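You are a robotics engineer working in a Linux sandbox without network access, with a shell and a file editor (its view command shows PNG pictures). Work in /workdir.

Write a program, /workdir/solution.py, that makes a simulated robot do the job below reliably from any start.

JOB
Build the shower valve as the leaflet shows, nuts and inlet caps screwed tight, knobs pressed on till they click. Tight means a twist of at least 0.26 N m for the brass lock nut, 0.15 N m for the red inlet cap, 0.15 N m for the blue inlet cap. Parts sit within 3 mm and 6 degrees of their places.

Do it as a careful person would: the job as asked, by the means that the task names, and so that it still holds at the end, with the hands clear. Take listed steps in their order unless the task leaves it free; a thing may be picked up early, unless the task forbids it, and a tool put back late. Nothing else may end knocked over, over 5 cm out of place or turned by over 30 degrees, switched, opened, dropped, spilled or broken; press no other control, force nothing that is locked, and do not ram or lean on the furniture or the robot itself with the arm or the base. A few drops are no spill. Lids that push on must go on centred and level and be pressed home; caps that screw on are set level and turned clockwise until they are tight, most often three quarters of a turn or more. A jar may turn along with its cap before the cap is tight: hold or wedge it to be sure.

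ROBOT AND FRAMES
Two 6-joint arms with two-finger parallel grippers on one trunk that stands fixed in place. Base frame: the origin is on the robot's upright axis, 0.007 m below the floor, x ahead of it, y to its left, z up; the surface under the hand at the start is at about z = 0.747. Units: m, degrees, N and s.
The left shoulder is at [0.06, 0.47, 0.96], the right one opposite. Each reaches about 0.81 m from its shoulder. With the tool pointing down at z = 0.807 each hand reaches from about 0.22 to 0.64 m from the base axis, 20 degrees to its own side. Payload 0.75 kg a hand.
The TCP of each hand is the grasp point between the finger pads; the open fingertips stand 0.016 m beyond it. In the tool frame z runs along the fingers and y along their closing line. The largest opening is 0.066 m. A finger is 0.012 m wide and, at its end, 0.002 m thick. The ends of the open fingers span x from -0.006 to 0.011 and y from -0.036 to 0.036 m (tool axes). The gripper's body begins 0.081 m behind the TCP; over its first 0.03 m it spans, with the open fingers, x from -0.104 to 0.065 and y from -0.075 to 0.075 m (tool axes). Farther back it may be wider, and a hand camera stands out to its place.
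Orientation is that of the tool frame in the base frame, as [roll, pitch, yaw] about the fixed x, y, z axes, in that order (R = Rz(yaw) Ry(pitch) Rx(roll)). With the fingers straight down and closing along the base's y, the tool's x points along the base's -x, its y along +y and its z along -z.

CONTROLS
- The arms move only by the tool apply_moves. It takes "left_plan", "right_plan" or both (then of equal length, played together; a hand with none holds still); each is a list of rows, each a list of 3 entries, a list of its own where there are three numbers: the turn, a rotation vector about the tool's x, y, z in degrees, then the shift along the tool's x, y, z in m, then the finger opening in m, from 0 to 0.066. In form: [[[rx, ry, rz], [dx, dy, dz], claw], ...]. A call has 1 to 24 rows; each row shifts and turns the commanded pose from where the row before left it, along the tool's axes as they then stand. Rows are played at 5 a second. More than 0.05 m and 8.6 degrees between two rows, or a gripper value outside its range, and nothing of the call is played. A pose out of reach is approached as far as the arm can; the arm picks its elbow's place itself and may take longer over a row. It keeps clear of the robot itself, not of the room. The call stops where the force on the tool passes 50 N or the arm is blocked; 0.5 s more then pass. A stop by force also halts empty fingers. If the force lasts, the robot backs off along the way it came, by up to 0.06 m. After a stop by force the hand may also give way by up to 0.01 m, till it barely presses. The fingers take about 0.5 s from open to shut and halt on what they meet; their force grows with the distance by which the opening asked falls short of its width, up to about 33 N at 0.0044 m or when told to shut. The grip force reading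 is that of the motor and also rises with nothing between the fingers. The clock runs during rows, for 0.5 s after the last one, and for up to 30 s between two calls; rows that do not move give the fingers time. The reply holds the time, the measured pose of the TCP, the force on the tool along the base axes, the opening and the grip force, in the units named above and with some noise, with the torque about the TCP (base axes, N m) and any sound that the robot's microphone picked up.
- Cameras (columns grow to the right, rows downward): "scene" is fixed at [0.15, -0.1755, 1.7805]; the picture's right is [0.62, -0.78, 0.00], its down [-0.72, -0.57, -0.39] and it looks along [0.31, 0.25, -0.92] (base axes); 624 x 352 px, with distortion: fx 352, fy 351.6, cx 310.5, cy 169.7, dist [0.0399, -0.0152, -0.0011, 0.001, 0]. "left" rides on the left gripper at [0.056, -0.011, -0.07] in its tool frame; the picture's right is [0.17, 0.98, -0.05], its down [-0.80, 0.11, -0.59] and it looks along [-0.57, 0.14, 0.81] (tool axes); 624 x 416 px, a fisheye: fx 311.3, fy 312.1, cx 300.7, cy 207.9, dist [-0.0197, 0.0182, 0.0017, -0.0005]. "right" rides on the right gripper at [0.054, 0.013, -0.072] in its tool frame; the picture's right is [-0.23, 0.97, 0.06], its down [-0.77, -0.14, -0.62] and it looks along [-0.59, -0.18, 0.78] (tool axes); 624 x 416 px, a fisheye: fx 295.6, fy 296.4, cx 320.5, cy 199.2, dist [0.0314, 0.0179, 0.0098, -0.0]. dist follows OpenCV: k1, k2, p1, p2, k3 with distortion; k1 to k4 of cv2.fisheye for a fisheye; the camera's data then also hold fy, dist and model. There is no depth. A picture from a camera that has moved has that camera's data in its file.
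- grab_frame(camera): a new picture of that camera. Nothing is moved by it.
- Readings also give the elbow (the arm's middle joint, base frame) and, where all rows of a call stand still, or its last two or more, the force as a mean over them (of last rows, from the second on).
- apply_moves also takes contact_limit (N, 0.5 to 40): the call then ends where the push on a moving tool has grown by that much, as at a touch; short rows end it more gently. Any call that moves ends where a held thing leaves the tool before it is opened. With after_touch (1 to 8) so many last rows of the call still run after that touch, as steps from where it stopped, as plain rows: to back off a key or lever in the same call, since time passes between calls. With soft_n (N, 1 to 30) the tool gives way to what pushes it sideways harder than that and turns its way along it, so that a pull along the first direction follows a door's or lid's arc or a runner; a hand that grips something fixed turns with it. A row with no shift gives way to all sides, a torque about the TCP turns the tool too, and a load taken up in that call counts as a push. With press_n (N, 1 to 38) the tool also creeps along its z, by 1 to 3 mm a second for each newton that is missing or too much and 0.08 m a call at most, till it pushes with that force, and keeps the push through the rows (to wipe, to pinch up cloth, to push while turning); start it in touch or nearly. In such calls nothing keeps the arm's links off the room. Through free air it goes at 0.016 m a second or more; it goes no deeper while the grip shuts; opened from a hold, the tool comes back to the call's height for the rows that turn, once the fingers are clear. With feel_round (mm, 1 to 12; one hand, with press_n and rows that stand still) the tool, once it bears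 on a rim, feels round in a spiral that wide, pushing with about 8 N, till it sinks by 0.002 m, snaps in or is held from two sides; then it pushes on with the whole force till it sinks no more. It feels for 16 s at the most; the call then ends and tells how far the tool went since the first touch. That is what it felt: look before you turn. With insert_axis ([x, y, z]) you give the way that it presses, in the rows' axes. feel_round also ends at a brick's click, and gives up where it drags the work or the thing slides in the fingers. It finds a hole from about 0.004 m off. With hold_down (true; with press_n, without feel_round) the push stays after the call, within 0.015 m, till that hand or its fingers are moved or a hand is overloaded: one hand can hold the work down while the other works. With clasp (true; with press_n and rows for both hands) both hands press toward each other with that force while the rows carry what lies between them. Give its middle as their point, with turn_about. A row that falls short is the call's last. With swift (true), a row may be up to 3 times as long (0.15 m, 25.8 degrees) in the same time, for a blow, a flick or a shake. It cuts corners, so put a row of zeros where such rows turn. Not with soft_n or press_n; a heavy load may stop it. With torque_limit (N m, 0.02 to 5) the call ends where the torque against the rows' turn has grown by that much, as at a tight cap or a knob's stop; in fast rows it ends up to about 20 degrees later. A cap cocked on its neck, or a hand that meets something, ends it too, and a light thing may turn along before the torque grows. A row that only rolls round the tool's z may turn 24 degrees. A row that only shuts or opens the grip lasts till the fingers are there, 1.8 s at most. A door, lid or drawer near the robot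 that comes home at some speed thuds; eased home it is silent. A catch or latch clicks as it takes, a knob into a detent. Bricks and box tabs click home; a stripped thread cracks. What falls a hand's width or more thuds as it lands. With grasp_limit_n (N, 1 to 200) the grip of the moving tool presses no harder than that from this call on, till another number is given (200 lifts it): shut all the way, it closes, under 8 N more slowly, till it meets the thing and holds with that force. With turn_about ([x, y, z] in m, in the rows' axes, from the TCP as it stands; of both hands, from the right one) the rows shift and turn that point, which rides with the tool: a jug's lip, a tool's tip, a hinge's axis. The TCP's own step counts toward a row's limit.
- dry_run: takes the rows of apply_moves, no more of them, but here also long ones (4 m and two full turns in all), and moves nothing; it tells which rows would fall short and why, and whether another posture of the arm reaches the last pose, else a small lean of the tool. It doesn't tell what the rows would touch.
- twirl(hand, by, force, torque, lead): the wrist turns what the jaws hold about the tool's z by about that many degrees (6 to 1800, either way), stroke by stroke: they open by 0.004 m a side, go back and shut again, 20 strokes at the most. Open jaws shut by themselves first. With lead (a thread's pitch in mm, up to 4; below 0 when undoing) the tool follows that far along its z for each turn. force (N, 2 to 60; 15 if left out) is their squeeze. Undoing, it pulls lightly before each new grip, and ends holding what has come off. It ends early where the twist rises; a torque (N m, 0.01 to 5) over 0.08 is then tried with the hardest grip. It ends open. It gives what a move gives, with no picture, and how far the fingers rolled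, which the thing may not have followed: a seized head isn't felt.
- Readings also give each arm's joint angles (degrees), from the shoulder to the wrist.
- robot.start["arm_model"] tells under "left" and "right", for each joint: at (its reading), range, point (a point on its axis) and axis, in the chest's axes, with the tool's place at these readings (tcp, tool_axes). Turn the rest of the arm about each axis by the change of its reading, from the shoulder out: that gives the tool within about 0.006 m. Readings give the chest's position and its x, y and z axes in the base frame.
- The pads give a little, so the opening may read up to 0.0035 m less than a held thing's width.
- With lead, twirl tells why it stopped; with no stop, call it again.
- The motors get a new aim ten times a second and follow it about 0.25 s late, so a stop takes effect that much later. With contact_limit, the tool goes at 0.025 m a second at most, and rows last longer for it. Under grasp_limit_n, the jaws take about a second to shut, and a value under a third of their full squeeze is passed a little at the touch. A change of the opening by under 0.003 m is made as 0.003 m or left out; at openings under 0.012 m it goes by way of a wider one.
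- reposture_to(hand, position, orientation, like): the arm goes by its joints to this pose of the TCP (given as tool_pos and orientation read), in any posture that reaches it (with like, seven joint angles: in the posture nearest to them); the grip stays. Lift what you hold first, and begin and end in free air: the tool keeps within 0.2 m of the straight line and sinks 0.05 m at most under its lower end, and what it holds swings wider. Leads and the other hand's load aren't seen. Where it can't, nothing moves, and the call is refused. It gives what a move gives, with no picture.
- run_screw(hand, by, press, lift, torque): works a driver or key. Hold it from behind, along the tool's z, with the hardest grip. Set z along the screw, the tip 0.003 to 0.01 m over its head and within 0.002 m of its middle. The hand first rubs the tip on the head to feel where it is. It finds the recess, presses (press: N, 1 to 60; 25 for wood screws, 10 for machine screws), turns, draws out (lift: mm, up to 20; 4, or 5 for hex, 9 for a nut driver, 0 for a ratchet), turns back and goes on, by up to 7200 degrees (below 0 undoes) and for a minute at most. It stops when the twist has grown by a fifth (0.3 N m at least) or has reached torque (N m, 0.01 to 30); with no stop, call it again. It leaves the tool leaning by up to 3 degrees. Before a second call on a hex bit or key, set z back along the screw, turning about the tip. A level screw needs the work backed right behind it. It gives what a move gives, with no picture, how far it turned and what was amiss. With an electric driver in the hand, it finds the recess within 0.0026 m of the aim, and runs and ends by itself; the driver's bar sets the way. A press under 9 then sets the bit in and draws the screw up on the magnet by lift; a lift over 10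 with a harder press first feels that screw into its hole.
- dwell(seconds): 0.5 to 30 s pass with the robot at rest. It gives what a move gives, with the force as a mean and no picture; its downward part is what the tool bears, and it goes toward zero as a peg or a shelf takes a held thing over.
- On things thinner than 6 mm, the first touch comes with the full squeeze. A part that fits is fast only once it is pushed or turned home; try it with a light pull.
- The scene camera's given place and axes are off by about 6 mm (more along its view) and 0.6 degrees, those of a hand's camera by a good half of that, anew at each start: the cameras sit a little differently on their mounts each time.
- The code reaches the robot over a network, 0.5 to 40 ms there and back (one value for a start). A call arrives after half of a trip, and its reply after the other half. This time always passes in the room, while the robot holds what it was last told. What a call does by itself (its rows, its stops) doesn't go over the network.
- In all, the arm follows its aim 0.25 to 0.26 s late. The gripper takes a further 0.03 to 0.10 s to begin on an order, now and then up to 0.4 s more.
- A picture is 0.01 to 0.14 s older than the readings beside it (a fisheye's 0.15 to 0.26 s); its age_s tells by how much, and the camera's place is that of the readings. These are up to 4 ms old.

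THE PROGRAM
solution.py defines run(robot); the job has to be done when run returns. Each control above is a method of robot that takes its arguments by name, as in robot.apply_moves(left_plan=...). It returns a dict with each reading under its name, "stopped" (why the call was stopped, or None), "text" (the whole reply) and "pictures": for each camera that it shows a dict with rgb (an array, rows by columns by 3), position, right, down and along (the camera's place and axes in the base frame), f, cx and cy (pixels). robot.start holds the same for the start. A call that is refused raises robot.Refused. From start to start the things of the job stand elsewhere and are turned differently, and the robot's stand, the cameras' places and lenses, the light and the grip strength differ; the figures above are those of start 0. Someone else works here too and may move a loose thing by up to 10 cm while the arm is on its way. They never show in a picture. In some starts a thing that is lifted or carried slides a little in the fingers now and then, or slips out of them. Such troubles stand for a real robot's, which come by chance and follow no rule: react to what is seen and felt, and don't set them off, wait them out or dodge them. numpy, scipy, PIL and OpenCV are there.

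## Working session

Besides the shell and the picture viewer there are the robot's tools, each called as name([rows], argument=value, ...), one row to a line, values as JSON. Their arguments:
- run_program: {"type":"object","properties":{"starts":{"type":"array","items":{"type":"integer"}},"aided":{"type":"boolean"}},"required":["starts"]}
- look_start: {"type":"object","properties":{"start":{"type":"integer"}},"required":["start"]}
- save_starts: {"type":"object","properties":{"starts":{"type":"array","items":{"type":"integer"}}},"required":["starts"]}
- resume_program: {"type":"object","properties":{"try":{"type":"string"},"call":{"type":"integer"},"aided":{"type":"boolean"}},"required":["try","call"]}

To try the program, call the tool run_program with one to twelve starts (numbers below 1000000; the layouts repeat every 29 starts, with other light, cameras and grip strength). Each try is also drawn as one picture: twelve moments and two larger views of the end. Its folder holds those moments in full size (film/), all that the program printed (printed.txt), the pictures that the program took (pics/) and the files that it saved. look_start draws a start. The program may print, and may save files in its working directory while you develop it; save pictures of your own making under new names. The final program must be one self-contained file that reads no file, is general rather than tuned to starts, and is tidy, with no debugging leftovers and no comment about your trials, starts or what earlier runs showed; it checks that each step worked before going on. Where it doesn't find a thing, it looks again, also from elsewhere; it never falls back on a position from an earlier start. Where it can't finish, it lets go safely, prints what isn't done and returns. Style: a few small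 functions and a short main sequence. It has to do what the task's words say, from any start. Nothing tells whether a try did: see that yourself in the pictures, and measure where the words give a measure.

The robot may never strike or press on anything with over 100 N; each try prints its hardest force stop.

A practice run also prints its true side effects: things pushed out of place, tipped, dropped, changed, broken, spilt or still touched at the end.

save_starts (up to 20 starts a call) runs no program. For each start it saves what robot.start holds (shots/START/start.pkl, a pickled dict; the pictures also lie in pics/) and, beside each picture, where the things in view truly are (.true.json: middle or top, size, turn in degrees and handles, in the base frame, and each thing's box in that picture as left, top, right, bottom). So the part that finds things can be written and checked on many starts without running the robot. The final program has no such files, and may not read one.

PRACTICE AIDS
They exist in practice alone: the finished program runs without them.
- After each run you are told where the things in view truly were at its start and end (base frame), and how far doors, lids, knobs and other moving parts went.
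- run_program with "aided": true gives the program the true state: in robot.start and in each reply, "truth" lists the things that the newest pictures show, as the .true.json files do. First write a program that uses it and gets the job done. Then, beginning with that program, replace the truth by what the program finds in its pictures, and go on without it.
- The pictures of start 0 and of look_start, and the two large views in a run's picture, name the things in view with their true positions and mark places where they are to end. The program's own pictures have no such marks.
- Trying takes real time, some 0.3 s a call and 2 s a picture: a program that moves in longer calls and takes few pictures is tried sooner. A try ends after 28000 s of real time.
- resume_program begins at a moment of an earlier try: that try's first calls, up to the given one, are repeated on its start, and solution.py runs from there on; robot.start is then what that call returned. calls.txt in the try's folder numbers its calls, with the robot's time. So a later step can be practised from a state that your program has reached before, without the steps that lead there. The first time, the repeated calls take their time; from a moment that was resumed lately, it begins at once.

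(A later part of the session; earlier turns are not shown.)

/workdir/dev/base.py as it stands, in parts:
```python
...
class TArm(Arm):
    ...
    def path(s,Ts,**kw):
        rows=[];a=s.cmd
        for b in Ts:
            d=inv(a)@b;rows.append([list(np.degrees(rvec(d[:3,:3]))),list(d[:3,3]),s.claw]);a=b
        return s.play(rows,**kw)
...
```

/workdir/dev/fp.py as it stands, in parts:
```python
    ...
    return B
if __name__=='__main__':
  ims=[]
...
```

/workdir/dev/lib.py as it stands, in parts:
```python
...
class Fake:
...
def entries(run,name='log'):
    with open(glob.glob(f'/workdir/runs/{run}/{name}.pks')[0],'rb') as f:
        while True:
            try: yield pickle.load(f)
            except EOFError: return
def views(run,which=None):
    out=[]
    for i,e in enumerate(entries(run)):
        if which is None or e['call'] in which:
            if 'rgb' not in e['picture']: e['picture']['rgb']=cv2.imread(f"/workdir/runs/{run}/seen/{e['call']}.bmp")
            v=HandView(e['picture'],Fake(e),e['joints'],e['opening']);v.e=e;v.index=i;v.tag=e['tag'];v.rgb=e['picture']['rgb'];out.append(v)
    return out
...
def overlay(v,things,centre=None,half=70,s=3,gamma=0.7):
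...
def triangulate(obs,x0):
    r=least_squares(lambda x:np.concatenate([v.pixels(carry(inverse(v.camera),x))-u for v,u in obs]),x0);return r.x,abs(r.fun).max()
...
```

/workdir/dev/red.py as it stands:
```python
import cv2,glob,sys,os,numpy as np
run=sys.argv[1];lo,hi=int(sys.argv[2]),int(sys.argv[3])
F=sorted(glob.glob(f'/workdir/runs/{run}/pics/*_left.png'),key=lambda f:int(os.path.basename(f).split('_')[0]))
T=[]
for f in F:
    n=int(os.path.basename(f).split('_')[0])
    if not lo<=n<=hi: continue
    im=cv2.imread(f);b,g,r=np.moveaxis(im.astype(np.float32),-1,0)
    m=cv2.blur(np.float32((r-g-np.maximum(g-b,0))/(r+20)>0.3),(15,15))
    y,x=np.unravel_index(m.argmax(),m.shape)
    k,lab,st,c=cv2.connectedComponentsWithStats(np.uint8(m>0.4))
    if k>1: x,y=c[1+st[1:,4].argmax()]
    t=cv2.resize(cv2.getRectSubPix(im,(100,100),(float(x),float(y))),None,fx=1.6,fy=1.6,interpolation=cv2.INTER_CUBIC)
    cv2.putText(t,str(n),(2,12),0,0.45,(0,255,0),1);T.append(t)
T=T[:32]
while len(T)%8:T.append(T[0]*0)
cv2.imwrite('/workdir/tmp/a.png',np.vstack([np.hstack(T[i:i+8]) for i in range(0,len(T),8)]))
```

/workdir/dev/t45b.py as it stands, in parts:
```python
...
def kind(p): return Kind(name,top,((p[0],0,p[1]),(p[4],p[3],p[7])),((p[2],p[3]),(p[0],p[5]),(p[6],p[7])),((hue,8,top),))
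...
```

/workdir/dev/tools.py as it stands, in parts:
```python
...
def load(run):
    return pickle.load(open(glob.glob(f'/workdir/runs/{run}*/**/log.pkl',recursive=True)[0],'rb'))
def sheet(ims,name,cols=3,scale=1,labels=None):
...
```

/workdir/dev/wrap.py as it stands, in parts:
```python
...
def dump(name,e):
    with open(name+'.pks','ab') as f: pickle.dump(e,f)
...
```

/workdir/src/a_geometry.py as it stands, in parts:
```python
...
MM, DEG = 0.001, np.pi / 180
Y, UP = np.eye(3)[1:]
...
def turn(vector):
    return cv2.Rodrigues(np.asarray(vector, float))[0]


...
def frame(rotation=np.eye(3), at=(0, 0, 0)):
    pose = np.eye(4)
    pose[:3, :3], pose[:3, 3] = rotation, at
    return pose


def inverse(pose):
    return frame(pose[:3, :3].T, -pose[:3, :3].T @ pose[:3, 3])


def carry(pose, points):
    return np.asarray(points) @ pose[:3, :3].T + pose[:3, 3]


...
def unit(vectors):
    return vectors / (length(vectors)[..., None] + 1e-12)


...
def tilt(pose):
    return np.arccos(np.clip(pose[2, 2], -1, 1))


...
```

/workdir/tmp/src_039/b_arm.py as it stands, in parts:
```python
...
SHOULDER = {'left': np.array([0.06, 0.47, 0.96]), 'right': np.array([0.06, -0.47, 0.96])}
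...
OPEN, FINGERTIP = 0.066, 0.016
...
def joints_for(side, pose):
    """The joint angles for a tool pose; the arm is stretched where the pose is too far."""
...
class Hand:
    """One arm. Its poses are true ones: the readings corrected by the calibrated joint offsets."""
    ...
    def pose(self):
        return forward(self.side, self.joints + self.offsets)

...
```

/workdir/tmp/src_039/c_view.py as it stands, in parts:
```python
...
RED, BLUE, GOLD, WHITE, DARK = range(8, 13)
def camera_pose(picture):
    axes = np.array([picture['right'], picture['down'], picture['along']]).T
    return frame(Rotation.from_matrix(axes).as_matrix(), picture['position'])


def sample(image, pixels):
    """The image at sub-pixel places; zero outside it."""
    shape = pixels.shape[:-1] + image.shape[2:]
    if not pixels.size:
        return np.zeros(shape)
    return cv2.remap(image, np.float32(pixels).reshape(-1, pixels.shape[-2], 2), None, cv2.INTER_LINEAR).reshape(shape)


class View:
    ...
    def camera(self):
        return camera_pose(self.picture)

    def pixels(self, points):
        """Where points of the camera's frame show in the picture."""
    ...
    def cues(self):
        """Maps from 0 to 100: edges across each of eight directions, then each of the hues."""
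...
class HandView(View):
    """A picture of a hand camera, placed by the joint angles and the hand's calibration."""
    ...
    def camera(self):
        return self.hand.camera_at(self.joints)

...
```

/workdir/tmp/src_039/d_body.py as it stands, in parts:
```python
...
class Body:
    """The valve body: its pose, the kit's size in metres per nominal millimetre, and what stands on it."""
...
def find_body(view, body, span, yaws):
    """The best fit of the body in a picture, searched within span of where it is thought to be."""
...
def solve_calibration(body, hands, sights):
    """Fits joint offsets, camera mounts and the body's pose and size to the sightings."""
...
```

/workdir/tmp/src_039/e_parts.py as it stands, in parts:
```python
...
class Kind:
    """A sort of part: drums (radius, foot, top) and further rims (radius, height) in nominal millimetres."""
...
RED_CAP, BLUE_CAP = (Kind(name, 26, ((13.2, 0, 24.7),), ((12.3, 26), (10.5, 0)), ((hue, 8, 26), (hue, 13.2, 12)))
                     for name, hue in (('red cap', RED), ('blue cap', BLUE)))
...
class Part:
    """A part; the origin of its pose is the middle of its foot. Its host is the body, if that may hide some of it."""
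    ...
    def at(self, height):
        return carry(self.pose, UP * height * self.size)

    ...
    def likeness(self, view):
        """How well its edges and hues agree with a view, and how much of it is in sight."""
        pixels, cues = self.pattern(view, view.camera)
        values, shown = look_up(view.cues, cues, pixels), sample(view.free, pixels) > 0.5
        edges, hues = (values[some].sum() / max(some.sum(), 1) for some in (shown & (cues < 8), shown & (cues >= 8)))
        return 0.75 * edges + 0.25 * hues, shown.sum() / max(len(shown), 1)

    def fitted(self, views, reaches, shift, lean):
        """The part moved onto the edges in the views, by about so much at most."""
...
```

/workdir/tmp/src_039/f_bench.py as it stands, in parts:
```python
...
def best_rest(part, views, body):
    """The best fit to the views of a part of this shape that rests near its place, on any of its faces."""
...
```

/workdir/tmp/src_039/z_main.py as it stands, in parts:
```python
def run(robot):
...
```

```bash
cd /workdir && cat runs/039_start107/pics/246_left.json; echo; cat dev/tools.py | head -30; for r in runs/03[347]_start*; do grep -H "exam" $r/dev.txt | awk '{ if ($6+0>30) print }' ; done | cut -c1-140
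```

```text
{"position": [0.5342, 0.4531, 0.9394], "right": [-0.3531, 0.9349, 0.0344], "down": [0.778, 0.273, 0.5658], "along": [0.5197, 0.2265, -0.8238], "f": 299.2, "cx": 313.1, "cy": 197.9, "fy": 300.0, "dist": [-0.0252, 0.0069, 0.0047, -0.0002], "model": "fisheye", "age_s": 0.197}
import sys,glob
sys.path.insert(0,'/workdir/dev')
from base import *
def load(run):
    return pickle.load(open(glob.glob(f'/workdir/runs/{run}*/**/log.pkl',recursive=True)[0],'rb'))
def sheet(ims,name,cols=3,scale=1,labels=None):
    ims=[cv2.resize(np.ascontiguousarray(i),None,fx=scale,fy=scale,interpolation=cv2.INTER_CUBIC if scale>1 else cv2.INTER_AREA) for i in ims]
    h=max(i.shape[0] for i in ims);w=max(i.shape[1] for i in ims)
    W=np.zeros((h*((len(ims)+cols-1)//cols),w*cols,3),np.uint8)
    for k,i in enumerate(ims):
        i=np.ascontiguousarray(i if i.ndim==3 else np.dstack([i]*3))
        t=str(labels[k] if labels is not None else k)
        cv2.putText(i,t,(3,13),0,0.45,(0,0,0),3);cv2.putText(i,t,(3,13),0,0.45,(255,255,0),1)
        W[h*(k//cols):h*(k//cols)+i.shape[0],w*(k%cols):w*(k%cols)+i.shape[1]]=i
    cv2.imwrite(f'/workdir/tmp/{name}.png',W[...,::-1])
def plot(series,w=460,h=300,dots=True):
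    im=np.full((h,w,3),255,np.uint8);a=np.concatenate([np.asarray(s).reshape(-1,2) for s in series]);lo=a.min(0);hi=a.max(0)+1e-9
    f=lambda s:np.round((np.asarray(s)-lo)/(hi-lo)*[w-60,-(h-40)]+[45,h-20]).astype(np.int32)
    for ax in (0,1):
        st=10**np.floor(np.log10(hi[ax]-lo[ax]));st=st/5 if (hi-lo)[ax]/st<2 else st/2 if (hi-lo)[ax]/st<5 else st
        for t in np.arange(np.ceil(lo[ax]/st)*st,hi[ax],st):
            p=f([[t,lo[1]],[t,hi[1]]] if ax==0 else [[lo[0],t],[hi[0],t]]);cv2.line(im,p[0],p[1],(215,215,215))
            cv2.putText(im,f'{round(t,6):g}',(p[0][0]-8,h-5) if ax==0 else (2,p[0][1]+4),0,0.35,(0,0,0))
    for s,c in zip(series,[(220,0,0),(0,0,220),(0,150,0),(0,0,0),(200,120,0),(150,0,150)]*9):
        p=f(s);cv2.polylines(im,[p],False,c)
        if dots:
            for q in p: cv2.circle(im,q,2,c,-1)
    return im
runs/033_start30/dev.txt:  exam #445 17.8,20.3,-108.2 t 33.5 s 0.21 at 486.7,144.9 low -5.6
runs/033_start30/dev.txt:  exam #507 20.3,-10.1,8.5 t 70.3 s 0.59 at 889.1,-122.4 low -7.6
runs/033_start30/dev.txt:  exam #541 2.1,8.5,7.8 t 102.9 s 0.57 at 454.6,-640.4 low 7.0
runs/033_start30/dev.txt:  exam #552 10.9,21.4,2.8 t 79.2 s 0.24 at 646.1,216.0 low -7.2
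runs/033_start30/dev.txt:  exam #613 17.6,-5.6,6.8 t 113.4 s 0.64 at 883.3,-116.1 low -6.5
runs/033_start30/dev.txt:  exam #647 4.9,12.3,0.4 t 104.4 s 0.49 at 457.4,-637.5 low -2.9
runs/033_start30/dev.txt:  exam #677 7.9,0.1,-2.4 t 85.4 s 0.46 at 460.0,-629.4 low 6.5
runs/033_start30/dev.txt:  exam #697 -11.1,-21.1,6.2 t 88.7 s 0.21 at 622.5,151.2 low 8.2
runs/033_start30/dev.txt:  exam #707 12.4,19.4,0.1 t 91.5 s 0.11 at 645.7,201.0 low -2.8
runs/033_start30/dev.txt:  exam #727 1.0,20.0,7.9 t 77.5 s 0.47 at 448.8,-641.0 low 1.7
runs/033_start30/dev.txt:  exam #737 10.9,-20.1,-6.0 t 85.7 s 0.35 at 505.9,-92.5 low 1.1
runs/033_start30/dev.txt:  exam #791 2.0,8.0,7.8 t 103.8 s 0.56 at 454.4,-640.9 low 6.4
runs/033_start30/dev.txt:  exam #824 -1.2,-20.1,5.6 t 86.2 s 0.45 at 447.5,-712.3 low 4.3
runs/033_start30/dev.txt:  exam #833 26.3,-17.5,4.7 t 97.4 s 0.43 at 810.6,-90.3 low 1.7
runs/033_start30/dev.txt:  exam #874 -3.5,-9.4,10.2 t 77.1 s 0.47 at 448.1,-644.0 low 1.0
runs/033_start30/dev.txt:  exam #892 -14.7,-11.9,2.9 t 91.3 s 0.22 at 317.0,422.2 low 3.6
runs/033_start30/dev.txt:  exam #911 -9.1,-1.3,-9.1 t 87.0 s 0.24 at 482.2,316.8 low -2.4
runs/033_start30/dev.txt:  exam #940 -4.9,-12.7,-1.1 t 77.5 s 0.49 at 448.5,-642.4 low 0.7
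runs/033_start30/dev.txt:  exam #950 2.4,-14.2,9.2 t 88.6 s 0.49 at 448.5,-689.2 low 5.3
runs/033_start30/dev.txt:  exam #1005 0.4,13.9,9.9 t 84.2 s 0.51 at 447.9,-648.5 low 5.3
runs/033_start30/dev.txt:  exam #1025 -7.5,-2.8,-5.6 t 93.7 s 0.45 at 453.7,-633.2 low -0.9
runs/033_start30/dev.txt:  exam #1036 1.2,-6.0,-12.9 t 95.8 s 0.19 at 334.9,-176.0 low 3.2
runs/033_start30/dev.txt:  exam #1054 3.5,-1.5,-3.1 t 90.4 s 0.38 at 773.6,-130.7 low 8.6
runs/033_start30/dev.txt:  exam #1064 3.5,19.6,7.5 t 93.1 s 0.46 at 452.6,-634.5 low 3.2
runs/033_start30/dev.txt:  exam #1094 -0.7,-0.7,0.7 t 159.4 s 0.42 at 637.4,288.9 low -18.3
runs/033_start30/dev.txt:  exam #1123 4.1,-8.7,0.7 t 94.3 s 0.23 at 538.2,540.0 low 1.5
runs/033_start30/dev.txt:  exam #1143 6.0,-0.5,-0.8 t 85.7 s 0.46 at 460.9,-629.2 low 6.7
runs/033_start30/dev.txt:  exam #1153 5.7,20.5,3.2 t 94.2 s 0.46 at 453.5,-633.6 low 0.9
runs/033_start30/dev.txt:  exam #1172 1.1,15.0,4.2 t 77.3 s 0.48 at 448.8,-643.8 low -1.3
runs/033_start30/dev.txt:  exam #1221 -3.8,-11.2,-1.4 t 77.2 s 0.49 at 448.6,-641.1 low 1.8
runs/033_start30/dev.txt:  exam #1231 3.0,19.3,8.6 t 85.2 s 0.46 at 450.6,-639.8 low 5.0
runs/033_start30/dev.txt:  exam #1250 6.2,0.1,-1.3 t 85.1 s 0.46 at 459.0,-629.4 low 6.7
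runs/033_start30/dev.txt:  exam #1313 3.3,1.1,0.7 t 108.5 s 0.46 at 455.7,-647.2 low -0.3
runs/033_start30/dev.txt:  exam #1346 -2.0,18.0,5.3 t 86.5 s 0.47 at 448.0,-648.5 low 5.6
runs/033_start30/dev.txt:  exam #1355 19.6,-0.7,0.5 t 98.9 s 0.43 at 814.2,-86.2 low 2.8
runs/033_start30/dev.txt:  exam #1412 11.4,14.9,-3.1 t 63.5 s 0.53 at 832.3,-33.3 low -0.4
runs/033_start30/dev.txt:  exam #1440 19.3,16.4,17.9 t 92.4 s 0.23 at 753.5,247.6 low 5.0
runs/033_start30/dev.txt:  exam #1460 -4.1,-13.0,-3.9 t 76.6 s 0.49 at 449.1,-643.0 low -2.7
runs/033_start30/dev.txt:  exam #1470 4.8,20.2,5.8 t 93.9 s 0.45 at 452.8,-634.6 low 2.6
runs/033_start30/dev.txt:  exam #1489 7.6,0.5,4.7 t 85.3 s 0.46 at 461.9,-629.2 low 7.0
runs/033_start30/dev.txt:  exam #1499 2.9,16.7,7.3 t 85.2 s 0.46 at 450.6,-640.3 low 4.6
runs/033_start30/dev.txt:  exam #1526 24.2,-18.7,11.9 t 72.5 s 0.35 at 906.0,-30.1 low 12.3
runs/033_start30/dev.txt:  exam #1554 4.1,-20.3,14.9 t 103.8 s 0.44 at 450.5,-694.4 low 9.0
runs/033_start30/dev.txt:  exam #1573 -1.9,-6.7,3.4 t 84.6 s 0.49 at 446.4,-661.0 low -0.4
runs/033_start30/dev.txt:  exam #1602 2.1,-13.2,9.1 t 89.8 s 0.48 at 448.4,-681.6 low 6.4
runs/033_start30/dev.txt:  exam #1621 -4.5,-14.4,-5.1 t 77.3 s 0.48 at 447.9,-642.5 low 3.1
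runs/033_start30/dev.txt:  exam #1650 4.6,13.5,5.4 t 93.2 s 0.46 at 451.5,-652.5 low 2.8
runs/033_start30/dev.txt:  exam #1660 1.9,14.6,2.5 t 77.4 s 0.49 at 448.8,-641.8 low -0.2
runs/033_start30/dev.txt:  exam #1690 2.9,22.8,10.9 t 86.0 s 0.46 at 449.9,-642.1 low 6.8
runs/033_start30/dev.txt:  exam #1709 8.0,0.4,4.4 t 85.1 s 0.46 at 461.2,-629.3 low 7.3
runs/033_start30/dev.txt:  exam #1748 -2.8,-12.7,-7.6 t 77.5 s 0.48 at 448.7,-642.6 low -0.5
runs/033_start30/dev.txt:  exam #1769 4.2,20.7,7.6 t 94.8 s 0.46 at 451.0,-640.7 low 5.1
runs/033_start30/dev.txt:  exam #1817 -0.1,0.2,1.4 t 82.1 s 0.47 at 447.3,-655.1 low -0.5
runs/033_start30/dev.txt:  exam #1844 -23.7,-14.7,-2.6 t 96.5 s 0.61 at 817.6,8.3 low 3.5
runs/033_start30/dev.txt:  exam #1859 -34.7,10.4,8.5 t 78.6 s 0.45 at 782.9,18.7 low 11.0
runs/033_start30/dev.txt:  exam #1878 -3.5,12.8,4.6 t 101.2 s 0.44 at 531.7,-68.7 low 4.5
runs/033_start30/dev.txt:  exam #1920 -22.2,2.5,-1.4 t 86.1 s 0.53 at 865.1,6.1 low 0.5
runs/033_start30/dev.txt:  exam #1938 3.8,0.9,4.1 t 66.4 s 0.60 at 889.3,17.4 low -9.6
runs/033_start30/dev.txt:  exam #1953 -2.0,29.7,-4.5 t 104.0 s 0.54 at 887.3,47.1 low -12.8
runs/033_start30/dev.txt:  exam #1980 -3.2,4.4,3.7 t 99.5 s 0.63 at 863.3,-168.8 low 3.2
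runs/033_start30/dev.txt:  exam #2013 1.1,-10.4,-6.9 t 65.9 s 0.41 at 903.7,9.4 low -9.0
runs/033_start30/dev.txt:  exam #2022 8.0,17.6,-4.6 t 86.7 s 0.37 at 856.1,-138.9 low -1.2
runs/033_start30/dev.txt:  exam #2049 10.5,0.2,-7.5 t 80.1 s 0.50 at 863.9,-172.7 low -4.4
runs/033_start30/dev.txt:  exam #2067 5.9,2.0,0.7 t 68.1 s 0.59 at 895.4,18.6 low -7.9
runs/033_start37/dev.txt:  exam #761 18.4,-0.5,14.4 t 173.9 s 0.35 at 384.5,-40.1 low 5.7
runs/033_start37/dev.txt:  exam #771 0.2,0.1,-0.6 t 90.2 s 0.70 at 558.7,423.4 low 0.1
runs/033_start37/dev.txt:  exam #803 0.0,1.3,-0.4 t 90.4 s 0.60 at 426.3,362.4 low 9.1
runs/033_start50/dev.txt:  exam #371 7.0,-3.1,-2.9 t 89.8 s 0.76 at 301.5,99.3 low -1.7
runs/033_start50/dev.txt:  exam #450 -0.3,-1.2,-1.8 t 91.3 s 0.76 at 302.7,96.1 low -1.2
runs/033_start50/dev.txt:  exam #540 -3.0,9.1,0.2 t 89.9 s 0.75 at 299.4,103.5 low -0.3
runs/033_start52/dev.txt:  exam #723 0.2,0.2,-0.7 t 90.5 s 0.66 at 617.0,299.5 low -2.4
runs/033_start52/dev.txt:  exam #755 1.1,1.4,-1.2 t 90.5 s 0.69 at 456.7,316.6 low 8.0
runs/034_start31/dev.txt:  exam #1567 -7.7,-3.1,3.7 t 105.3 s 0.17 at 275.2,278.8 low 3.4
runs/034_start40/dev.txt:  exam #1974 18.1,-20.8,-2.3 t 79.6 s 0.11 at 368.1,-420.0 low -1.6
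runs/034_start44/dev.txt:  exam #1900 -18.4,-8.5,15.5 t 80.4 s 0.21 at 211.5,-236.3 low 0.4
runs/034_start44/dev.txt:  exam #1919 17.2,-6.7,2.7 t 80.5 s 0.30 at 193.0,-431.7 low 7.7
runs/034_start44/dev.txt:  exam #1952 8.8,-12.1,23.0 t 87.0 s 0.35 at 348.0,49.2 low 4.6
runs/034_start44/dev.txt:  exam #1962 -7.2,22.8,-7.9 t 75.5 s 0.28 at 161.9,-184.1 low -24.2
runs/034_start44/dev.txt:  exam #1995 -9.8,20.2,-4.4 t 66.3 s 0.34 at 159.3,-132.1 low -18.5
runs/034_start44/dev.txt:  exam #2040 13.0,16.1,-26.7 t 100.7 s 0.26 at 196.3,369.3 low 3.5
runs/034_start44/dev.txt:  exam #2053 22.3,20.0,7.9 t 82.4 s 0.44 at 113.8,-583.1 low 7.2
runs/034_start44/dev.txt:  exam #2085 -19.8,14.5,-3.4 t 87.2 s 0.23 at 169.8,187.9 low -0.5
runs/034_start44/dev.txt:  exam #2118 7.0,2.7,8.7 t 88.9 s 0.27 at 96.9,379.5 low 6.4
runs/034_start44/dev.txt:  exam #2175 11.4,-15.5,-5.7 t 85.9 s 0.30 at 134.1,558.8 low -3.5
runs/034_start44/dev.txt:  exam #2192 -6.3,21.9,14.0 t 92.8 s 0.35 at 2.5,545.9 low 20.5
runs/034_start44/dev.txt:  exam #2228 4.0,15.4,4.3 t 89.7 s 0.31 at 178.9,146.8 low 26.7
runs/034_start44/dev.txt:  exam #2250 6.6,19.4,9.3 t 95.9 s 0.26 at 188.9,253.8 low -0.0
runs/034_start44/dev.txt:  exam #2263 -5.0,-16.4,-13.0 t 90.7 s 0.49 at 57.7,-452.2 low -4.3
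runs/034_start44/dev.txt:  exam #2284 -14.2,-1.5,-1.4 t 94.6 s 0.28 at 61.8,-490.0 low -7.4
runs/034_start44/dev.txt:  exam #2296 11.3,-19.7,6.0 t 89.0 s 0.48 at 130.3,484.9 low -14.4
runs/034_start44/dev.txt:  exam #2315 8.5,8.4,26.3 t 96.2 s 0.33 at 37.9,387.7 low 4.6
runs/034_start44/dev.txt:  exam #2328 -20.8,20.0,7.7 t 84.0 s 0.23 at 102.2,473.8 low 5.3
runs/034_start44/dev.txt:  exam #2389 -5.0,1.3,-4.3 t 88.2 s 0.35 at 197.9,-103.7 low 3.7
runs/034_start44/dev.txt:  exam #2399 -17.3,-24.6,-6.6 t 85.1 s 0.39 at 138.0,-442.6 low 0.2
runs/034_start44/dev.txt:  exam #2430 -7.9,5.8,10.6 t 82.4 s 0.62 at 169.5,-417.9 low 16.2
runs/034_start44/dev.txt:  exam #2481 -18.7,3.9,8.8 t 83.8 s 0.40 at 118.3,-380.1 low 14.2
runs/034_start44/dev.txt:  exam #2561 9.8,-4.3,4.3 t 79.8 s 0.38 at 76.0,-414.8 low 5.7
runs/034_start44/dev.txt:  exam #2603 -27.9,-20.6,1.4 t 112.7 s 0.46 at -272.8,357.1 low 8.8
runs/034_start44/dev.txt:  exam #2730 -16.5,-3.7,18.0 t 95.4 s 0.23 at 464.5,493.8 low 4.4
runs/034_start44/dev.txt:  exam #2742 -16.7,21.0,2.9 t 90.3 s 0.21 at -6.4,-561.1 low 4.4
runs/034_start44/dev.txt:  exam #2765 25.3,-5.7,28.6 t 96.0 s 0.36 at 63.7,-564.2 low 18.5
runs/034_start44/dev.txt:  exam #2779 -28.8,-21.3,18.3 t 85.9 s 0.40 at 182.4,-501.3 low 26.5
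runs/034_start44/dev.txt:  exam #2803 0.3,-21.0,1.9 t 82.3 s 0.40 at 175.2,-592.1 low 19.8
runs/034_start44/dev.txt:  exam #2817 13.6,4.9,-9.4 t 86.5 s 0.26 at 120.7,447.8 low -9.5
runs/034_start44/dev.txt:  exam #2838 13.0,11.2,-4.5 t 93.0 s 0.27 at 291.0,114.6 low 2.8
runs/034_start44/dev.txt:  exam #2882 -18.2,-1.0,33.3 t 94.2 s 0.14 at 340.8,-180.1 low 3.7
runs/034_start44/dev.txt:  exam #2894 -16.8,23.6,-15.5 t 72.2 s 0.28 at -88.1,581.8 low -0.2
runs/034_start44/dev.txt:  exam #2917 -1.7,29.6,24.5 t 114.6 s 0.26 at 18.5,401.6 low -0.5
runs/034_start44/dev.txt:  exam #2930 14.7,22.6,-3.6 t 91.3 s 0.36 at 173.5,469.0 low -4.7
runs/034_start44/dev.txt:  exam #2953 12.3,6.8,5.5 t 105.8 s 0.33 at 136.5,467.5 low 3.9
runs/034_start44/dev.txt:  exam #2965 -25.8,-8.7,28.0 t 79.8 s 0.44 at 7.1,604.3 low 22.6
runs/034_start44/dev.txt:  exam #2987 -4.4,-27.9,0.4 t 74.1 s 0.61 at -11.7,584.4 low 0.0
runs/034_start53/dev.txt:  exam #1448 -17.4,8.0,-0.4 t 95.5 s 0.25 at 411.9,369.6 low -1.8
runs/034_start53/dev.txt:  exam #1738 -5.8,1.0,8.1 t 104.3 s 0.29 at 324.4,-292.9 low 17.5
runs/034_start53/dev.txt:  exam #1771 -4.5,18.1,11.7 t 78.7 s 0.28 at 471.4,-617.1 low 5.2
runs/034_start53/dev.txt:  exam #1803 1.4,-25.2,-0.7 t 80.6 s 0.24 at 595.0,98.5 low 4.2
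runs/034_start53/dev.txt:  exam #1819 5.3,-18.7,-6.0 t 77.0 s 0.24 at 346.0,-45.9 low -28.6
runs/034_start53/dev.txt:  exam #1857 23.0,6.5,6.5 t 93.0 s 0.44 at 440.1,19.0 low 12.8
runs/034_start53/dev.txt:  exam #1878 1.0,14.7,-8.1 t 80.2 s 0.24 at 363.8,-555.5 low -8.7
runs/034_start53/dev.txt:  exam #1898 20.5,-0.9,11.3 t 105.6 s 0.16 at 203.4,10.1 low 16.8
runs/034_start53/dev.txt:  exam #2006 -3.3,21.7,3.7 t 99.4 s 0.28 at 337.1,18.3 low -21.2
runs/034_start53/dev.txt:  exam #2060 17.5,16.2,-1.3 t 97.2 s 0.50 at 530.2,111.6 low 5.4
runs/034_start53/dev.txt:  exam #2079 19.9,2.2,2.2 t 98.6 s 0.38 at 435.6,15.7 low 5.6
runs/034_start53/dev.txt:  exam #2089 -3.1,16.5,-9.7 t 90.3 s 0.38 at 441.3,98.2 low -1.2
runs/034_start53/dev.txt:  exam #2119 -3.5,-13.7,51.7 t 71.3 s 0.41 at 169.1,-479.3 low 55.2
runs/034_start53/dev.txt:  exam #2151 19.9,3.1,12.8 t 68.4 s 0.19 at 201.1,127.0 low 10.5
runs/034_start53/dev.txt:  exam #2208 19.7,-6.8,4.2 t 90.4 s 0.40 at 443.0,1.3 low 3.6
runs/034_start53/dev.txt:  exam #2229 -1.3,14.6,-1.2 t 78.5 s 0.28 at 470.7,-610.8 low 4.4
runs/034_start53/dev.txt:  exam #2249 23.3,0.1,-1.8 t 105.4 s 0.16 at 206.2,19.0 low 3.4
runs/034_start53/dev.txt:  exam #2347 10.4,-10.2,10.1 t 83.6 s 0.23 at 348.9,-63.2 low 0.5
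runs/034_start53/dev.txt:  exam #2401 13.2,-10.7,-5.0 t 84.4 s 0.45 at 518.5,85.1 low 10.5
runs/034_start53/dev.txt:  exam #2420 19.1,-1.1,0.7 t 90.4 s 0.31 at 436.8,10.9 low 4.8
runs/034_start53/dev.txt:  exam #2450 -27.0,16.6,5.0 t 79.1 s 0.35 at 557.6,138.6 low 10.3
runs/034_start53/dev.txt:  exam #2530 -5.6,5.9,-5.8 t 94.0 s 0.22 at 246.0,-673.8 low 6.3
runs/034_start53/dev.txt:  exam #2551 -8.1,23.7,17.3 t 71.6 s 0.66 at 440.9,17.1 low 3.8
runs/034_start53/dev.txt:  exam #2578 5.7,22.7,0.4 t 76.3 s 0.76 at 446.6,39.8 low 5.3
runs/034_start53/dev.txt:  exam #2607 13.5,4.4,-90.0 t 73.8 s 0.49 at 454.7,50.9 low 4.1
runs/034_start53/dev.txt:  exam #2625 -4.4,16.3,17.2 t 82.9 s 0.39 at 593.1,45.5 low 9.8
runs/034_start53/dev.txt:  exam #2636 23.6,-6.2,-3.0 t 77.4 s 0.49 at 561.9,133.1 low 1.2
runs/034_start53/dev.txt:  exam #2657 19.6,-8.4,1.1 t 110.5 s 0.15 at 98.2,-531.5 low 4.7
runs/034_start53/dev.txt:  exam #2684 -13.7,25.4,-38.0 t 94.4 s 0.17 at 10.6,-524.8 low -36.1
runs/034_start53/dev.txt:  exam #2695 -1.7,7.5,9.3 t 107.6 s 0.45 at 586.2,57.4 low 8.4
runs/034_start53/dev.txt:  exam #2716 -1.5,1.5,-1.9 t 82.4 s 0.30 at 429.4,55.9 low 0.3
runs/034_start53/dev.txt:  exam #2763 18.2,7.3,13.2 t 71.3 s 0.45 at 560.8,65.9 low 6.7
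runs/034_start53/dev.txt:  exam #2792 19.7,7.0,3.2 t 88.3 s 0.32 at 450.0,62.0 low 8.5
runs/034_start53/dev.txt:  exam #2810 20.5,-5.4,-2.0 t 76.2 s 0.32 at 593.9,55.8 low 2.9
runs/034_start53/dev.txt:  exam #2820 -18.1,-1.2,-6.3 t 88.9 s 0.40 at 484.5,122.9 low 1.9
runs/034_start53/dev.txt:  exam #2849 -2.5,-0.6,0.3 t 79.4 s 0.51 at 565.1,127.8 low 17.8
runs/034_start53/dev.txt:  exam #2868 -17.8,9.8,-5.2 t 80.2 s 0.35 at 477.1,65.6 low 16.7
runs/034_start53/dev.txt:  exam #2887 15.2,0.7,9.2 t 80.7 s 0.21 at 548.9,124.0 low 9.0
runs/034_start53/dev.txt:  exam #2954 18.2,-3.5,6.5 t 85.6 s 0.49 at 452.3,49.9 low 6.0
runs/034_start53/dev.txt:  exam #2977 -18.0,5.4,-2.2 t 90.6 s 0.21 at 248.7,466.3 low 4.5
runs/034_start53/dev.txt:  exam #3001 -16.6,2.4,-3.2 t 93.3 s 0.02 at 232.4,-674.4 low 16.4
runs/034_start53/dev.txt:  exam #3021 6.1,19.4,-6.1 t 73.8 s 0.43 at 451.8,50.6 low 3.9
runs/034_start53/dev.txt:  exam #3039 3.0,17.8,-0.5 t 76.4 s 0.54 at 600.0,61.1 low 5.5
runs/034_start53/dev.txt:  exam #3050 -0.2,-10.6,16.8 t 73.4 s 0.34 at 425.9,84.6 low 12.0
runs/034_start53/dev.txt:  exam #3078 -19.8,8.3,1.4 t 106.3 s 0.44 at 551.9,66.2 low 6.9
runs/034_start53/dev.txt:  exam #3097 8.8,12.1,1.3 t 92.9 s 0.34 at 447.5,59.6 low 7.3
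runs/034_start53/dev.txt:  exam #3183 3.3,17.5,-6.0 t 82.2 s 0.69 at 463.8,150.3 low 2.8
runs/034_start53/dev.txt:  exam #3228 -0.0,-22.2,-99.5 t 87.9 s 0.70 at 509.2,101.0 low 9.4
runs/034_start53/dev.txt:  exam #3248 15.9,-7.3,0.2 t 83.0 s 0.45 at 525.1,93.7 low 9.2
runs/034_start53/dev.txt:  exam #3296 6.4,8.4,16.1 t 89.1 s 0.38 at 461.5,71.6 low 9.0
runs/034_start53/dev.txt:  exam #3429 19.5,14.4,22.9 t 79.7 s 0.38 at 450.5,66.7 low -1.4
runs/034_start53/dev.txt:  exam #3477 26.1,-25.4,-1.9 t 79.9 s 0.59 at 589.9,67.2 low 10.8
runs/034_start53/dev.txt:  exam #3504 14.0,-14.4,0.0 t 76.0 s 0.53 at 603.9,52.8 low 10.6
runs/034_start53/dev.txt:  exam #3523 -20.6,-25.7,0.8 t 90.7 s 0.46 at 439.1,108.9 low 9.8
runs/034_start53/dev.txt:  exam #3564 27.6,-11.7,16.2 t 88.9 s 0.21 at 577.6,25.1 low 9.6
runs/034_start53/dev.txt:  exam #3594 -14.6,12.1,-18.1 t 87.4 s 0.45 at 444.2,64.4 low 24.0
runs/034_start53/dev.txt:  exam #3622 16.0,-18.1,4.9 t 102.0 s 0.38 at 565.6,-2.3 low 20.1
runs/034_start53/dev.txt:  exam #3651 35.8,-3.3,29.9 t 90.3 s 0.37 at 532.4,37.1 low 9.4
runs/034_start53/dev.txt:  exam #3680 34.2,-26.2,-10.4 t 90.2 s 0.54 at 549.8,79.3 low 8.9
runs/034_start53/dev.txt:  exam #3756 26.4,-7.1,13.6 t 68.0 s 0.28 at 547.3,24.0 low 10.2
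runs/034_start53/dev.txt:  exam #3765 -1.5,-15.0,1.4 t 86.0 s 0.30 at 550.3,77.1 low 11.1
runs/034_start53/dev.txt:  exam #3794 -17.4,19.5,20.2 t 86.8 s 0.47 at 539.1,34.0 low 11.4
runs/034_start53/dev.txt:  exam #3824 15.7,-8.8,7.7 t 69.6 s 0.40 at 445.9,64.6 low 4.8
runs/034_start53/dev.txt:  exam #3843 7.4,19.1,5.9 t 71.0 s 0.72 at 446.3,63.7 low 4.6
runs/034_start78/dev.txt:  exam #224 -2.5,0.3,3.2 t 88.0 s 0.85 at 601.7,504.1 low 0.7
runs/034_start78/dev.txt:  exam #256 -0.7,-0.3,1.1 t 89.5 s 0.82 at 380.0,359.2 low 7.6
runs/034_start78/dev.txt:  exam #875 -2.4,-14.2,3.2 t 93.6 s 0.06 at 432.9,334.8 low 1.7
runs/034_start79/dev.txt:  exam #228 -0.6,0.8,0.2 t 90.7 s 0.85 at 301.0,95.4 low 0.6
runs/034_start79/dev.txt:  exam #248 -3.0,22.6,4.4 t 93.3 s 0.15 at 298.0,117.9 low 4.0
runs/034_start79/dev.txt:  exam #267 3.1,-1.5,-1.6 t 89.9 s 0.79 at 325.2,9.7 low -0.2
runs/037_start46/dev.txt:  exam #1081 0.5,-13.8,12.9 t 71.7 s 0.23 at 271.9,173.7 low 9.1
```

```bash
cd /workdir && cat > dev/ua.py <<'E'
"""loads the pictures of an unaided run, with the calibration redone"""
from lib import *
import json
def pics(run):
    out={}
    for f in glob.glob(f'/workdir/runs/{run}/pics/*.png'):
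        n,side=os.path.basename(f)[:-4].split('_')
        if int(n): out[int(n)]=(side,f)
    return dict(sorted(out.items()))
class UA:
    def __init__(s,run):
        s.P=pics(run);st=run.split('start')[1]
        class R: start=pickle.load(open(f'/workdir/shots/{st}/start.pkl','rb'))
        s.H={side:Hand(R,side) for side in SHOULDER};c=f'/workdir/tmp/ua_{run}.pkl'
        if not os.path.exists(c):
            body=Body(frame(at=[0.44,0.03,0.742]),1.06*MM);N=list(s.P);sights=[]
            body.pose,share,_=find_body(s.view(N[0]),body,0.2,np.arange(0,360,8)*DEG)
            first=next(i for i,n in enumerate(N) if s.P[n][0]=='right')
            for n in N[1:first+11]:
                v=s.view(n);heading=np.arctan2(body.pose[1,0],body.pose[0,0])
                seen,share,inf=find_body(v,body,0.06,heading+np.arange(-12,13,6)*DEG)
                if share>0.55:
                    seen=inverse(v.camera)@seen;play=np.diag(np.array([0.25*MM]*3+[0.06*DEG]*3)**2)
                    sights.append((v.hand,v.joints,frame(seen[:3,:3],seen[:3,3]/body.size),np.linalg.cholesky(np.linalg.inv(np.linalg.inv(inf)+play)).T))
                    solve_calibration(body,list(s.H.values()),sights)
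            pickle.dump((body.pose,body.size,[(h.offsets,h.mount) for h in s.H.values()]),open(c,'wb'))
        p,z,hs=pickle.load(open(c,'rb'));s.body=Body(p,z)
        for h,(o,m) in zip(s.H.values(),hs): h.offsets,h.mount=o,m
    def view(s,n,opening=OPEN):
        side,f=s.P[n];p=json.load(open(f[:-3]+'json'));p['rgb']=np.ascontiguousarray(cv2.imread(f)[...,::-1]);h=s.H[side]
        v=HandView(p,h,joints_for(side,camera_pose(p)@inverse(h.given_mount)),opening);v.index=n;return v
def red_pixel(v):
    m=cv2.blur(np.float32(v.cues[RED]>80),(15,15));k,lab,st,c=cv2.connectedComponentsWithStats(np.uint8(m>0.4));return c[1+st[1:,4].argmax()]
E
cat > dev/t46.py <<'E'
from ua import *
u=UA('039_start107');print(u.body.pose[:3,3],u.body.size)
T=[]
for ns in ((246,249,254),(292,296,300),(373,376,381),(454,458,462),(535,539,543),(613,616,620)):
    V=[u.view(n) for n in ns];x,e=triangulate([(v,red_pixel(v)) for v in V],np.array([0.45,0.3,0.75]))
    p=Part(RED_CAP,frame(at=x-UP*0.013),u.body.size);b=best_rest(p,V,u.body)
    print(ns,x,e,b.pose[:3,2],round(b.score,2));T+=[overlay(v,[b],half=34,s=3) for v in V]
sheet(T,'a',6)
E
cd dev && python t46.py
```

```text
[0.46 0.1  0.74] 0.0010195905346213731
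(246, 249, 254) [0.6  0.49 0.75] 0.9696476142233337 [0.92 0.39 0.02] 0.84
(292, 296, 300) [0.41 0.21 0.75] 0.7918497266719555 [-0.11 -0.99  0.01] 0.85
(373, 376, 381) [0.42 0.21 0.75] 0.7370720706099405 [-0.09 -1.    0.02] 0.84
(454, 458, 462) [0.42 0.21 0.75] 0.6735094241283832 [-0.11 -0.99 -0.01] 0.83
(535, 539, 543) [0.42 0.21 0.75] 0.9344690654153851 [ 0.12  0.99 -0.01] 0.89
(613, 616, 620) [0.41 0.21 0.75] 0.8827125706204129 [-0.14 -0.99 -0.  ] 0.84
```

View /workdir/tmp/a.png

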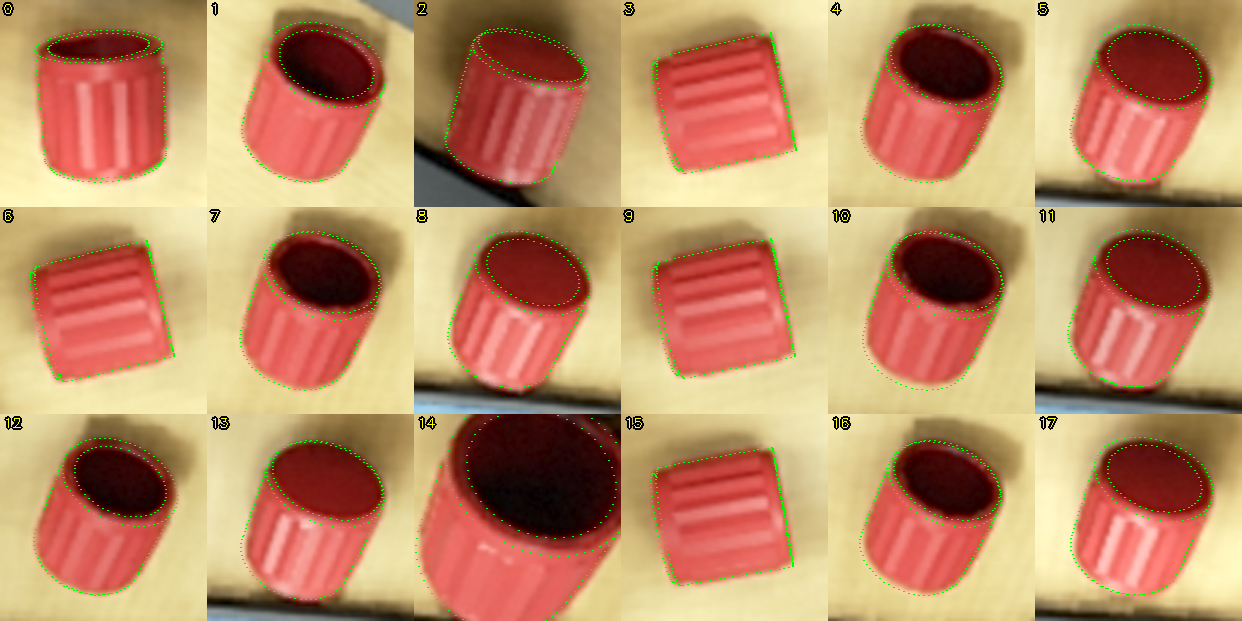

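```bash
cd /workdir && python dev/red.py 039_start108 200 330 && ls runs/039_start108/pics | grep png | sort -n | sed 's/_left.png/L/;s/_right.png/R/' | sed -n '40,75p' | tr '\n' ' '; ls -d runs/*_start{20,21,49,50,78,79}
```

```text
138L 141L 144L 148L 151L 156L 159L 166L 169L 174L 194L 197L 200L 205L 210R 217R 220R 225R 244R 248L 253L 257L 262R 269R 272R 277R 294R 298R 305R 346R 387R 428R 452R 456L 459L 464L runs/014_start20
runs/030_start20
runs/031_start20
runs/033_start50
runs/034_start78
runs/034_start79ls: cannot access 'runs/*_start21': No such file or directory
ls: cannot access 'runs/*_start49': No such file or directory
```

View /workdir/tmp/a.png

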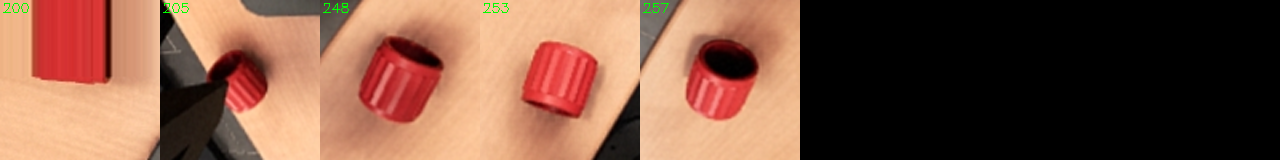

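```bash
cd /workdir/dev && cat > t47.py <<'E'
from ua import *
D=[]
def darker(b,V):
    o=[]
    for z in (0,26):
        s=[]
        for v in V:
            eye=carry(inverse(b.pose),v.camera[:3,3])/b.size-UP*z
            if unit(eye)[2]*(1 if z else -1)>0.2: s.append(sample(v.image,v.pixels(carry(inverse(v.camera),b.at(z)[None])))[0,0])
        o.append(np.mean(s) if s else 70)
    return o
def add(name,b,V,body):
    b=replace(b,kind=RED_CAP,host=None);o=darker(b,V)
    if o[0]>o[1]: b=replace(b,pose=b.pose@frame(turn(Y*np.pi),UP*26*b.size));o=o[::-1]
    D.append((name,b.pose,body.pose,body.size,[(v.picture,dict(side=v.hand.side,offsets=v.hand.offsets,mount=v.hand.mount,given_mount=v.hand.given_mount),v.joints,v.opening) for v in V]));print(name,np.round(o))
for run,sets in (('039_start107',((246,249,254),(292,296,300),(373,376,381),(454,458,462),(532,535,539),(613,616,620))),('039_start108',((248,253,257),))):
    u=UA(run)
    for ns in sets:
        V=[u.view(n) for n in ns];x,e=triangulate([(v,red_pixel(v)) for v in V],np.array([0.4,0.2,0.75]))
        add(run+str(ns[0]),best_rest(Part(RED_CAP,frame(at=x-UP*0.013),u.body.size),V,u.body),V,u.body)
for run in ('031_start20','033_start50','034_start78','034_start79'):
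    calls=[e['call'] for e in entries(run)];body=next(entries(run,'bodies'))['body']
    for f in entries(run,'fits'):
        q=f['fit']
        if f['who']=='examine' and 'cap' in q.kind.name and tilt(q.pose)>1 and q.score>0.6:
            add(run+'_%d'%f['call'],q,views(run,[c for c in calls if c<=f['call']][-3:]),body)
pickle.dump(D,open('/workdir/tmp/caps.pkl','wb'))
E
python t47.py && cat > t48.py <<'E'
from ua import *
D=[(n,p,Body(bp,s),[HandView(pic,Fake(e),j,o) for pic,e,j,o in V]) for n,p,bp,s,V in pickle.load(open('/workdir/tmp/caps.pkl','rb'))]
def judged(g,V):
    f=g.fitted(V,(8,6,4,3,2,2),6*MM,8*DEG);return replace(f,score=np.mean([f.fitted([v],(3,2,1.5),MM,DEG).likeness(v)[0] for v in V]))
def test(k):
    a=[(judged(Part(k,p,b.size),V).score,judged(Part(k,p@frame(turn(Y*np.pi),UP*26*b.size),b.size),V).score) for n,p,b,V in D];a=np.array(a)
    print('right %.2f'%a[:,0].mean(),'margin',np.round(100*(a[:,0]-a[:,1])).astype(int))
if __name__=='__main__':
  test(RED_CAP)
  for dr in (((13.2,0,24.7),),((12.5,0,3.5),(13.2,3.5,24.7)),((13.2,3.5,24.7),)):
    for paint in (((RED,8,26),(RED,13.2,12)),((RED,8,26),(RED,13.2,12),(DARK,4,0),(DARK,8,0))):
        test(Kind('x',26,dr,((12.3,26),(10.5,0))+(((12.5,0),) if dr[0][1] else ()),paint))
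E
python t48.py
```

```text
039_start107246 [53. 74.]
039_start107292 [24. 86.]
039_start107373 [22. 90.]
039_start107454 [20. 77.]
039_start107532 [22. 84.]
039_start107613 [30. 74.]
039_start108248 [29. 70.]
031_start20_229 [44. 70.]
031_start20_264 [53. 64.]
031_start20_351 [55. 62.]
031_start20_431 [60. 65.]
033_start50_371 [12. 70.]
033_start50_450 [10. 70.]
033_start50_540 [12. 70.]
034_start78_224 [37. 67.]
034_start78_256 [14. 34.]
034_start79_228 [27. 70.]
034_start79_267 [  2. 169.]
right 0.84 margin [ 1 -4 -2 -1 -1 -2  5  5 -3 -4  4 -1  0  1  3  4  1  6]
right 0.84 margin [ 1 -4 -2 -1 -1 -2  5  5 -3 -4  4 -1  0  1  3  4  1  6]
right 0.82 margin [ 3  5  8  6  7  3 -2  0 -7 -8 10  1  2  2  4  4  7  8]
right 0.76 margin [-2 -4 -3 -1 -2 -3  2  1 -3 -4  3 -3 -1  0 -2  1  0  5]
right 0.74 margin [ 0  5  6  7  7  4 -5 -4 -8 -9  9 -1  0  0  0  1  5  7]
right 0.77 margin [ 0 -5 -5 -2 -3 -3  6  4 -2 -2  2  1  1  1  0  3  0  7]
right 0.72 margin [ 2  2  3  3  3  2  4  6 -3 -4  5  2  3  3  2  3  2 13]
```

```bash
cd /workdir/dev && cat > t49.py <<'E'
from t48 import *
T=[];L=[]
for i in (0,6,7,8,9,10,12,14,15,17):
    n,p,b,V=D[i];q=judged(Part(RED_CAP,p,b.size),V);T+=[overlay(v,[q],half=33,s=2,gamma=0.8) for v in V];L+=[i]*3
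sheet(T,'a',9,labels=L)
E
python t49.py
```

```text
(no output)
```

View /workdir/tmp/a.png

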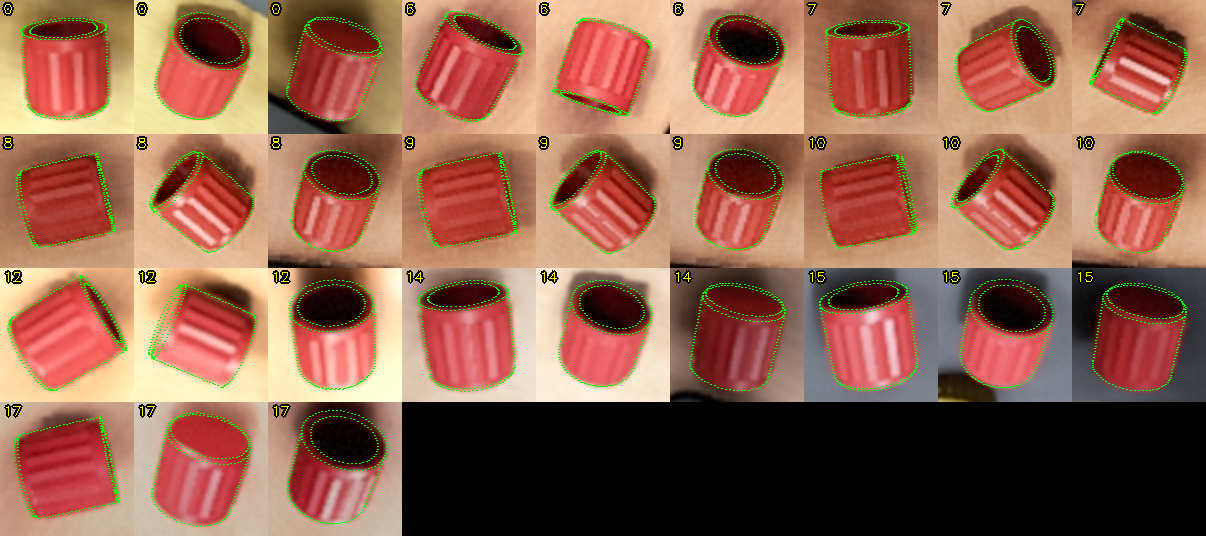

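```bash
cd /workdir/dev && python - <<'E'
from lib import *
D=pickle.load(open('/workdir/tmp/caps.pkl','rb'))
for i in (8,9): n,p,bp,s,V=D[i];D[i]=(n,p@frame(turn(Y*np.pi),UP*26*s),bp,s,V)
pickle.dump(D,open('/workdir/tmp/caps.pkl','wb'))
E
cat > t49.py <<'E'
from t48 import *
ring=np.array([turn(UP*a)[:,0] for a in np.arange(0,360,15)*DEG])
R={0:[],26:[]}
for i,(n,p,b,V) in enumerate(D):
  for flip in (0,1):
    q=judged(Part(RED_CAP,p@frame(turn(Y*np.pi),UP*26*b.size) if flip else p,b.size),V)
    for v in V:
        f=q.fitted([v],(3,2,1.5),MM,DEG)
        for z in (0,26):
            c=unit(carry(inverse(f.pose),v.camera[:3,3])/f.size-UP*z)[2]*(1 if z else -1)
            if c>0.3:
                g=lambda r:sample(v.image,v.pixels(carry(inverse(v.camera)@f.pose,(r*ring+UP*z)*f.size))).max(1)
                inner=np.r_[g(3),g(6)]
                R[26-z if flip else z].append((i,c,(np.percentile(inner,20)+5)/(np.percentile(g(11.2),20)+5),(np.percentile(inner,10)+5)/(np.percentile(inner,90)+5),(np.median(inner)+5)/(np.min(g(11.2))+5)))
for z in R:
    print(z)
    for row in np.array(R[z]).T*np.array([[1],[10],[100],[100],[100]]): print(' '.join('%2d'%x for x in row))
E
python t49.py
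```

```text
0
 0  0  1  1  2  2  3  3  4  4  5  5  6  6  7  7  9 11 11 12 12 13 13 14 14 14 14 15 15 15 15 16 16 17 17
 6  6  6  6  6  6  6  6  6  6  6  6  6  6  4  4  3  6  6  6  6  5  5  3  6  3  6  3  7  3  6  6  6  6  6
67 64 28 40 29 28 27 44 24 34 44 45 10 21 63 85 63 30 27 22 38 30 59 53 61 51 44 42 15 50 17  8 12 17 30
43 45 62 65 49 49 54 58 61 65 65 62 17 13 89 84 60 55 54 56 51 56 58 65 44 61 41 31 25 31 23 20 15 64 62
121 96 45 48 45 43 43 88 37 52 57 60 21 58 70 99 100 69 54 37 80 48 148 72 103 84 66 119 25 115 46 18 25 28 82
26
 0  0  1  1  2  2  3  3  4  4  5  5  8  8  9  9 10 10 14 14 15 15 17 17
 3  3  6  6  6  6  6  6  6  6  6  6  6  5  6  6  6  6  3  3  4  4  5  5
120 115 104 116 114 123 109 119 111 119 104 114 92 103 95 118 102 117 127 123 117 119 107 105
78 81 78 80 81 83 82 84 81 83 75 76 73 75 73 77 79 80 72 75 77 79 94 94
156 141 129 147 126 135 137 145 138 144 127 140 120 151 126 155 123 142 164 151 140 146 118 115
```

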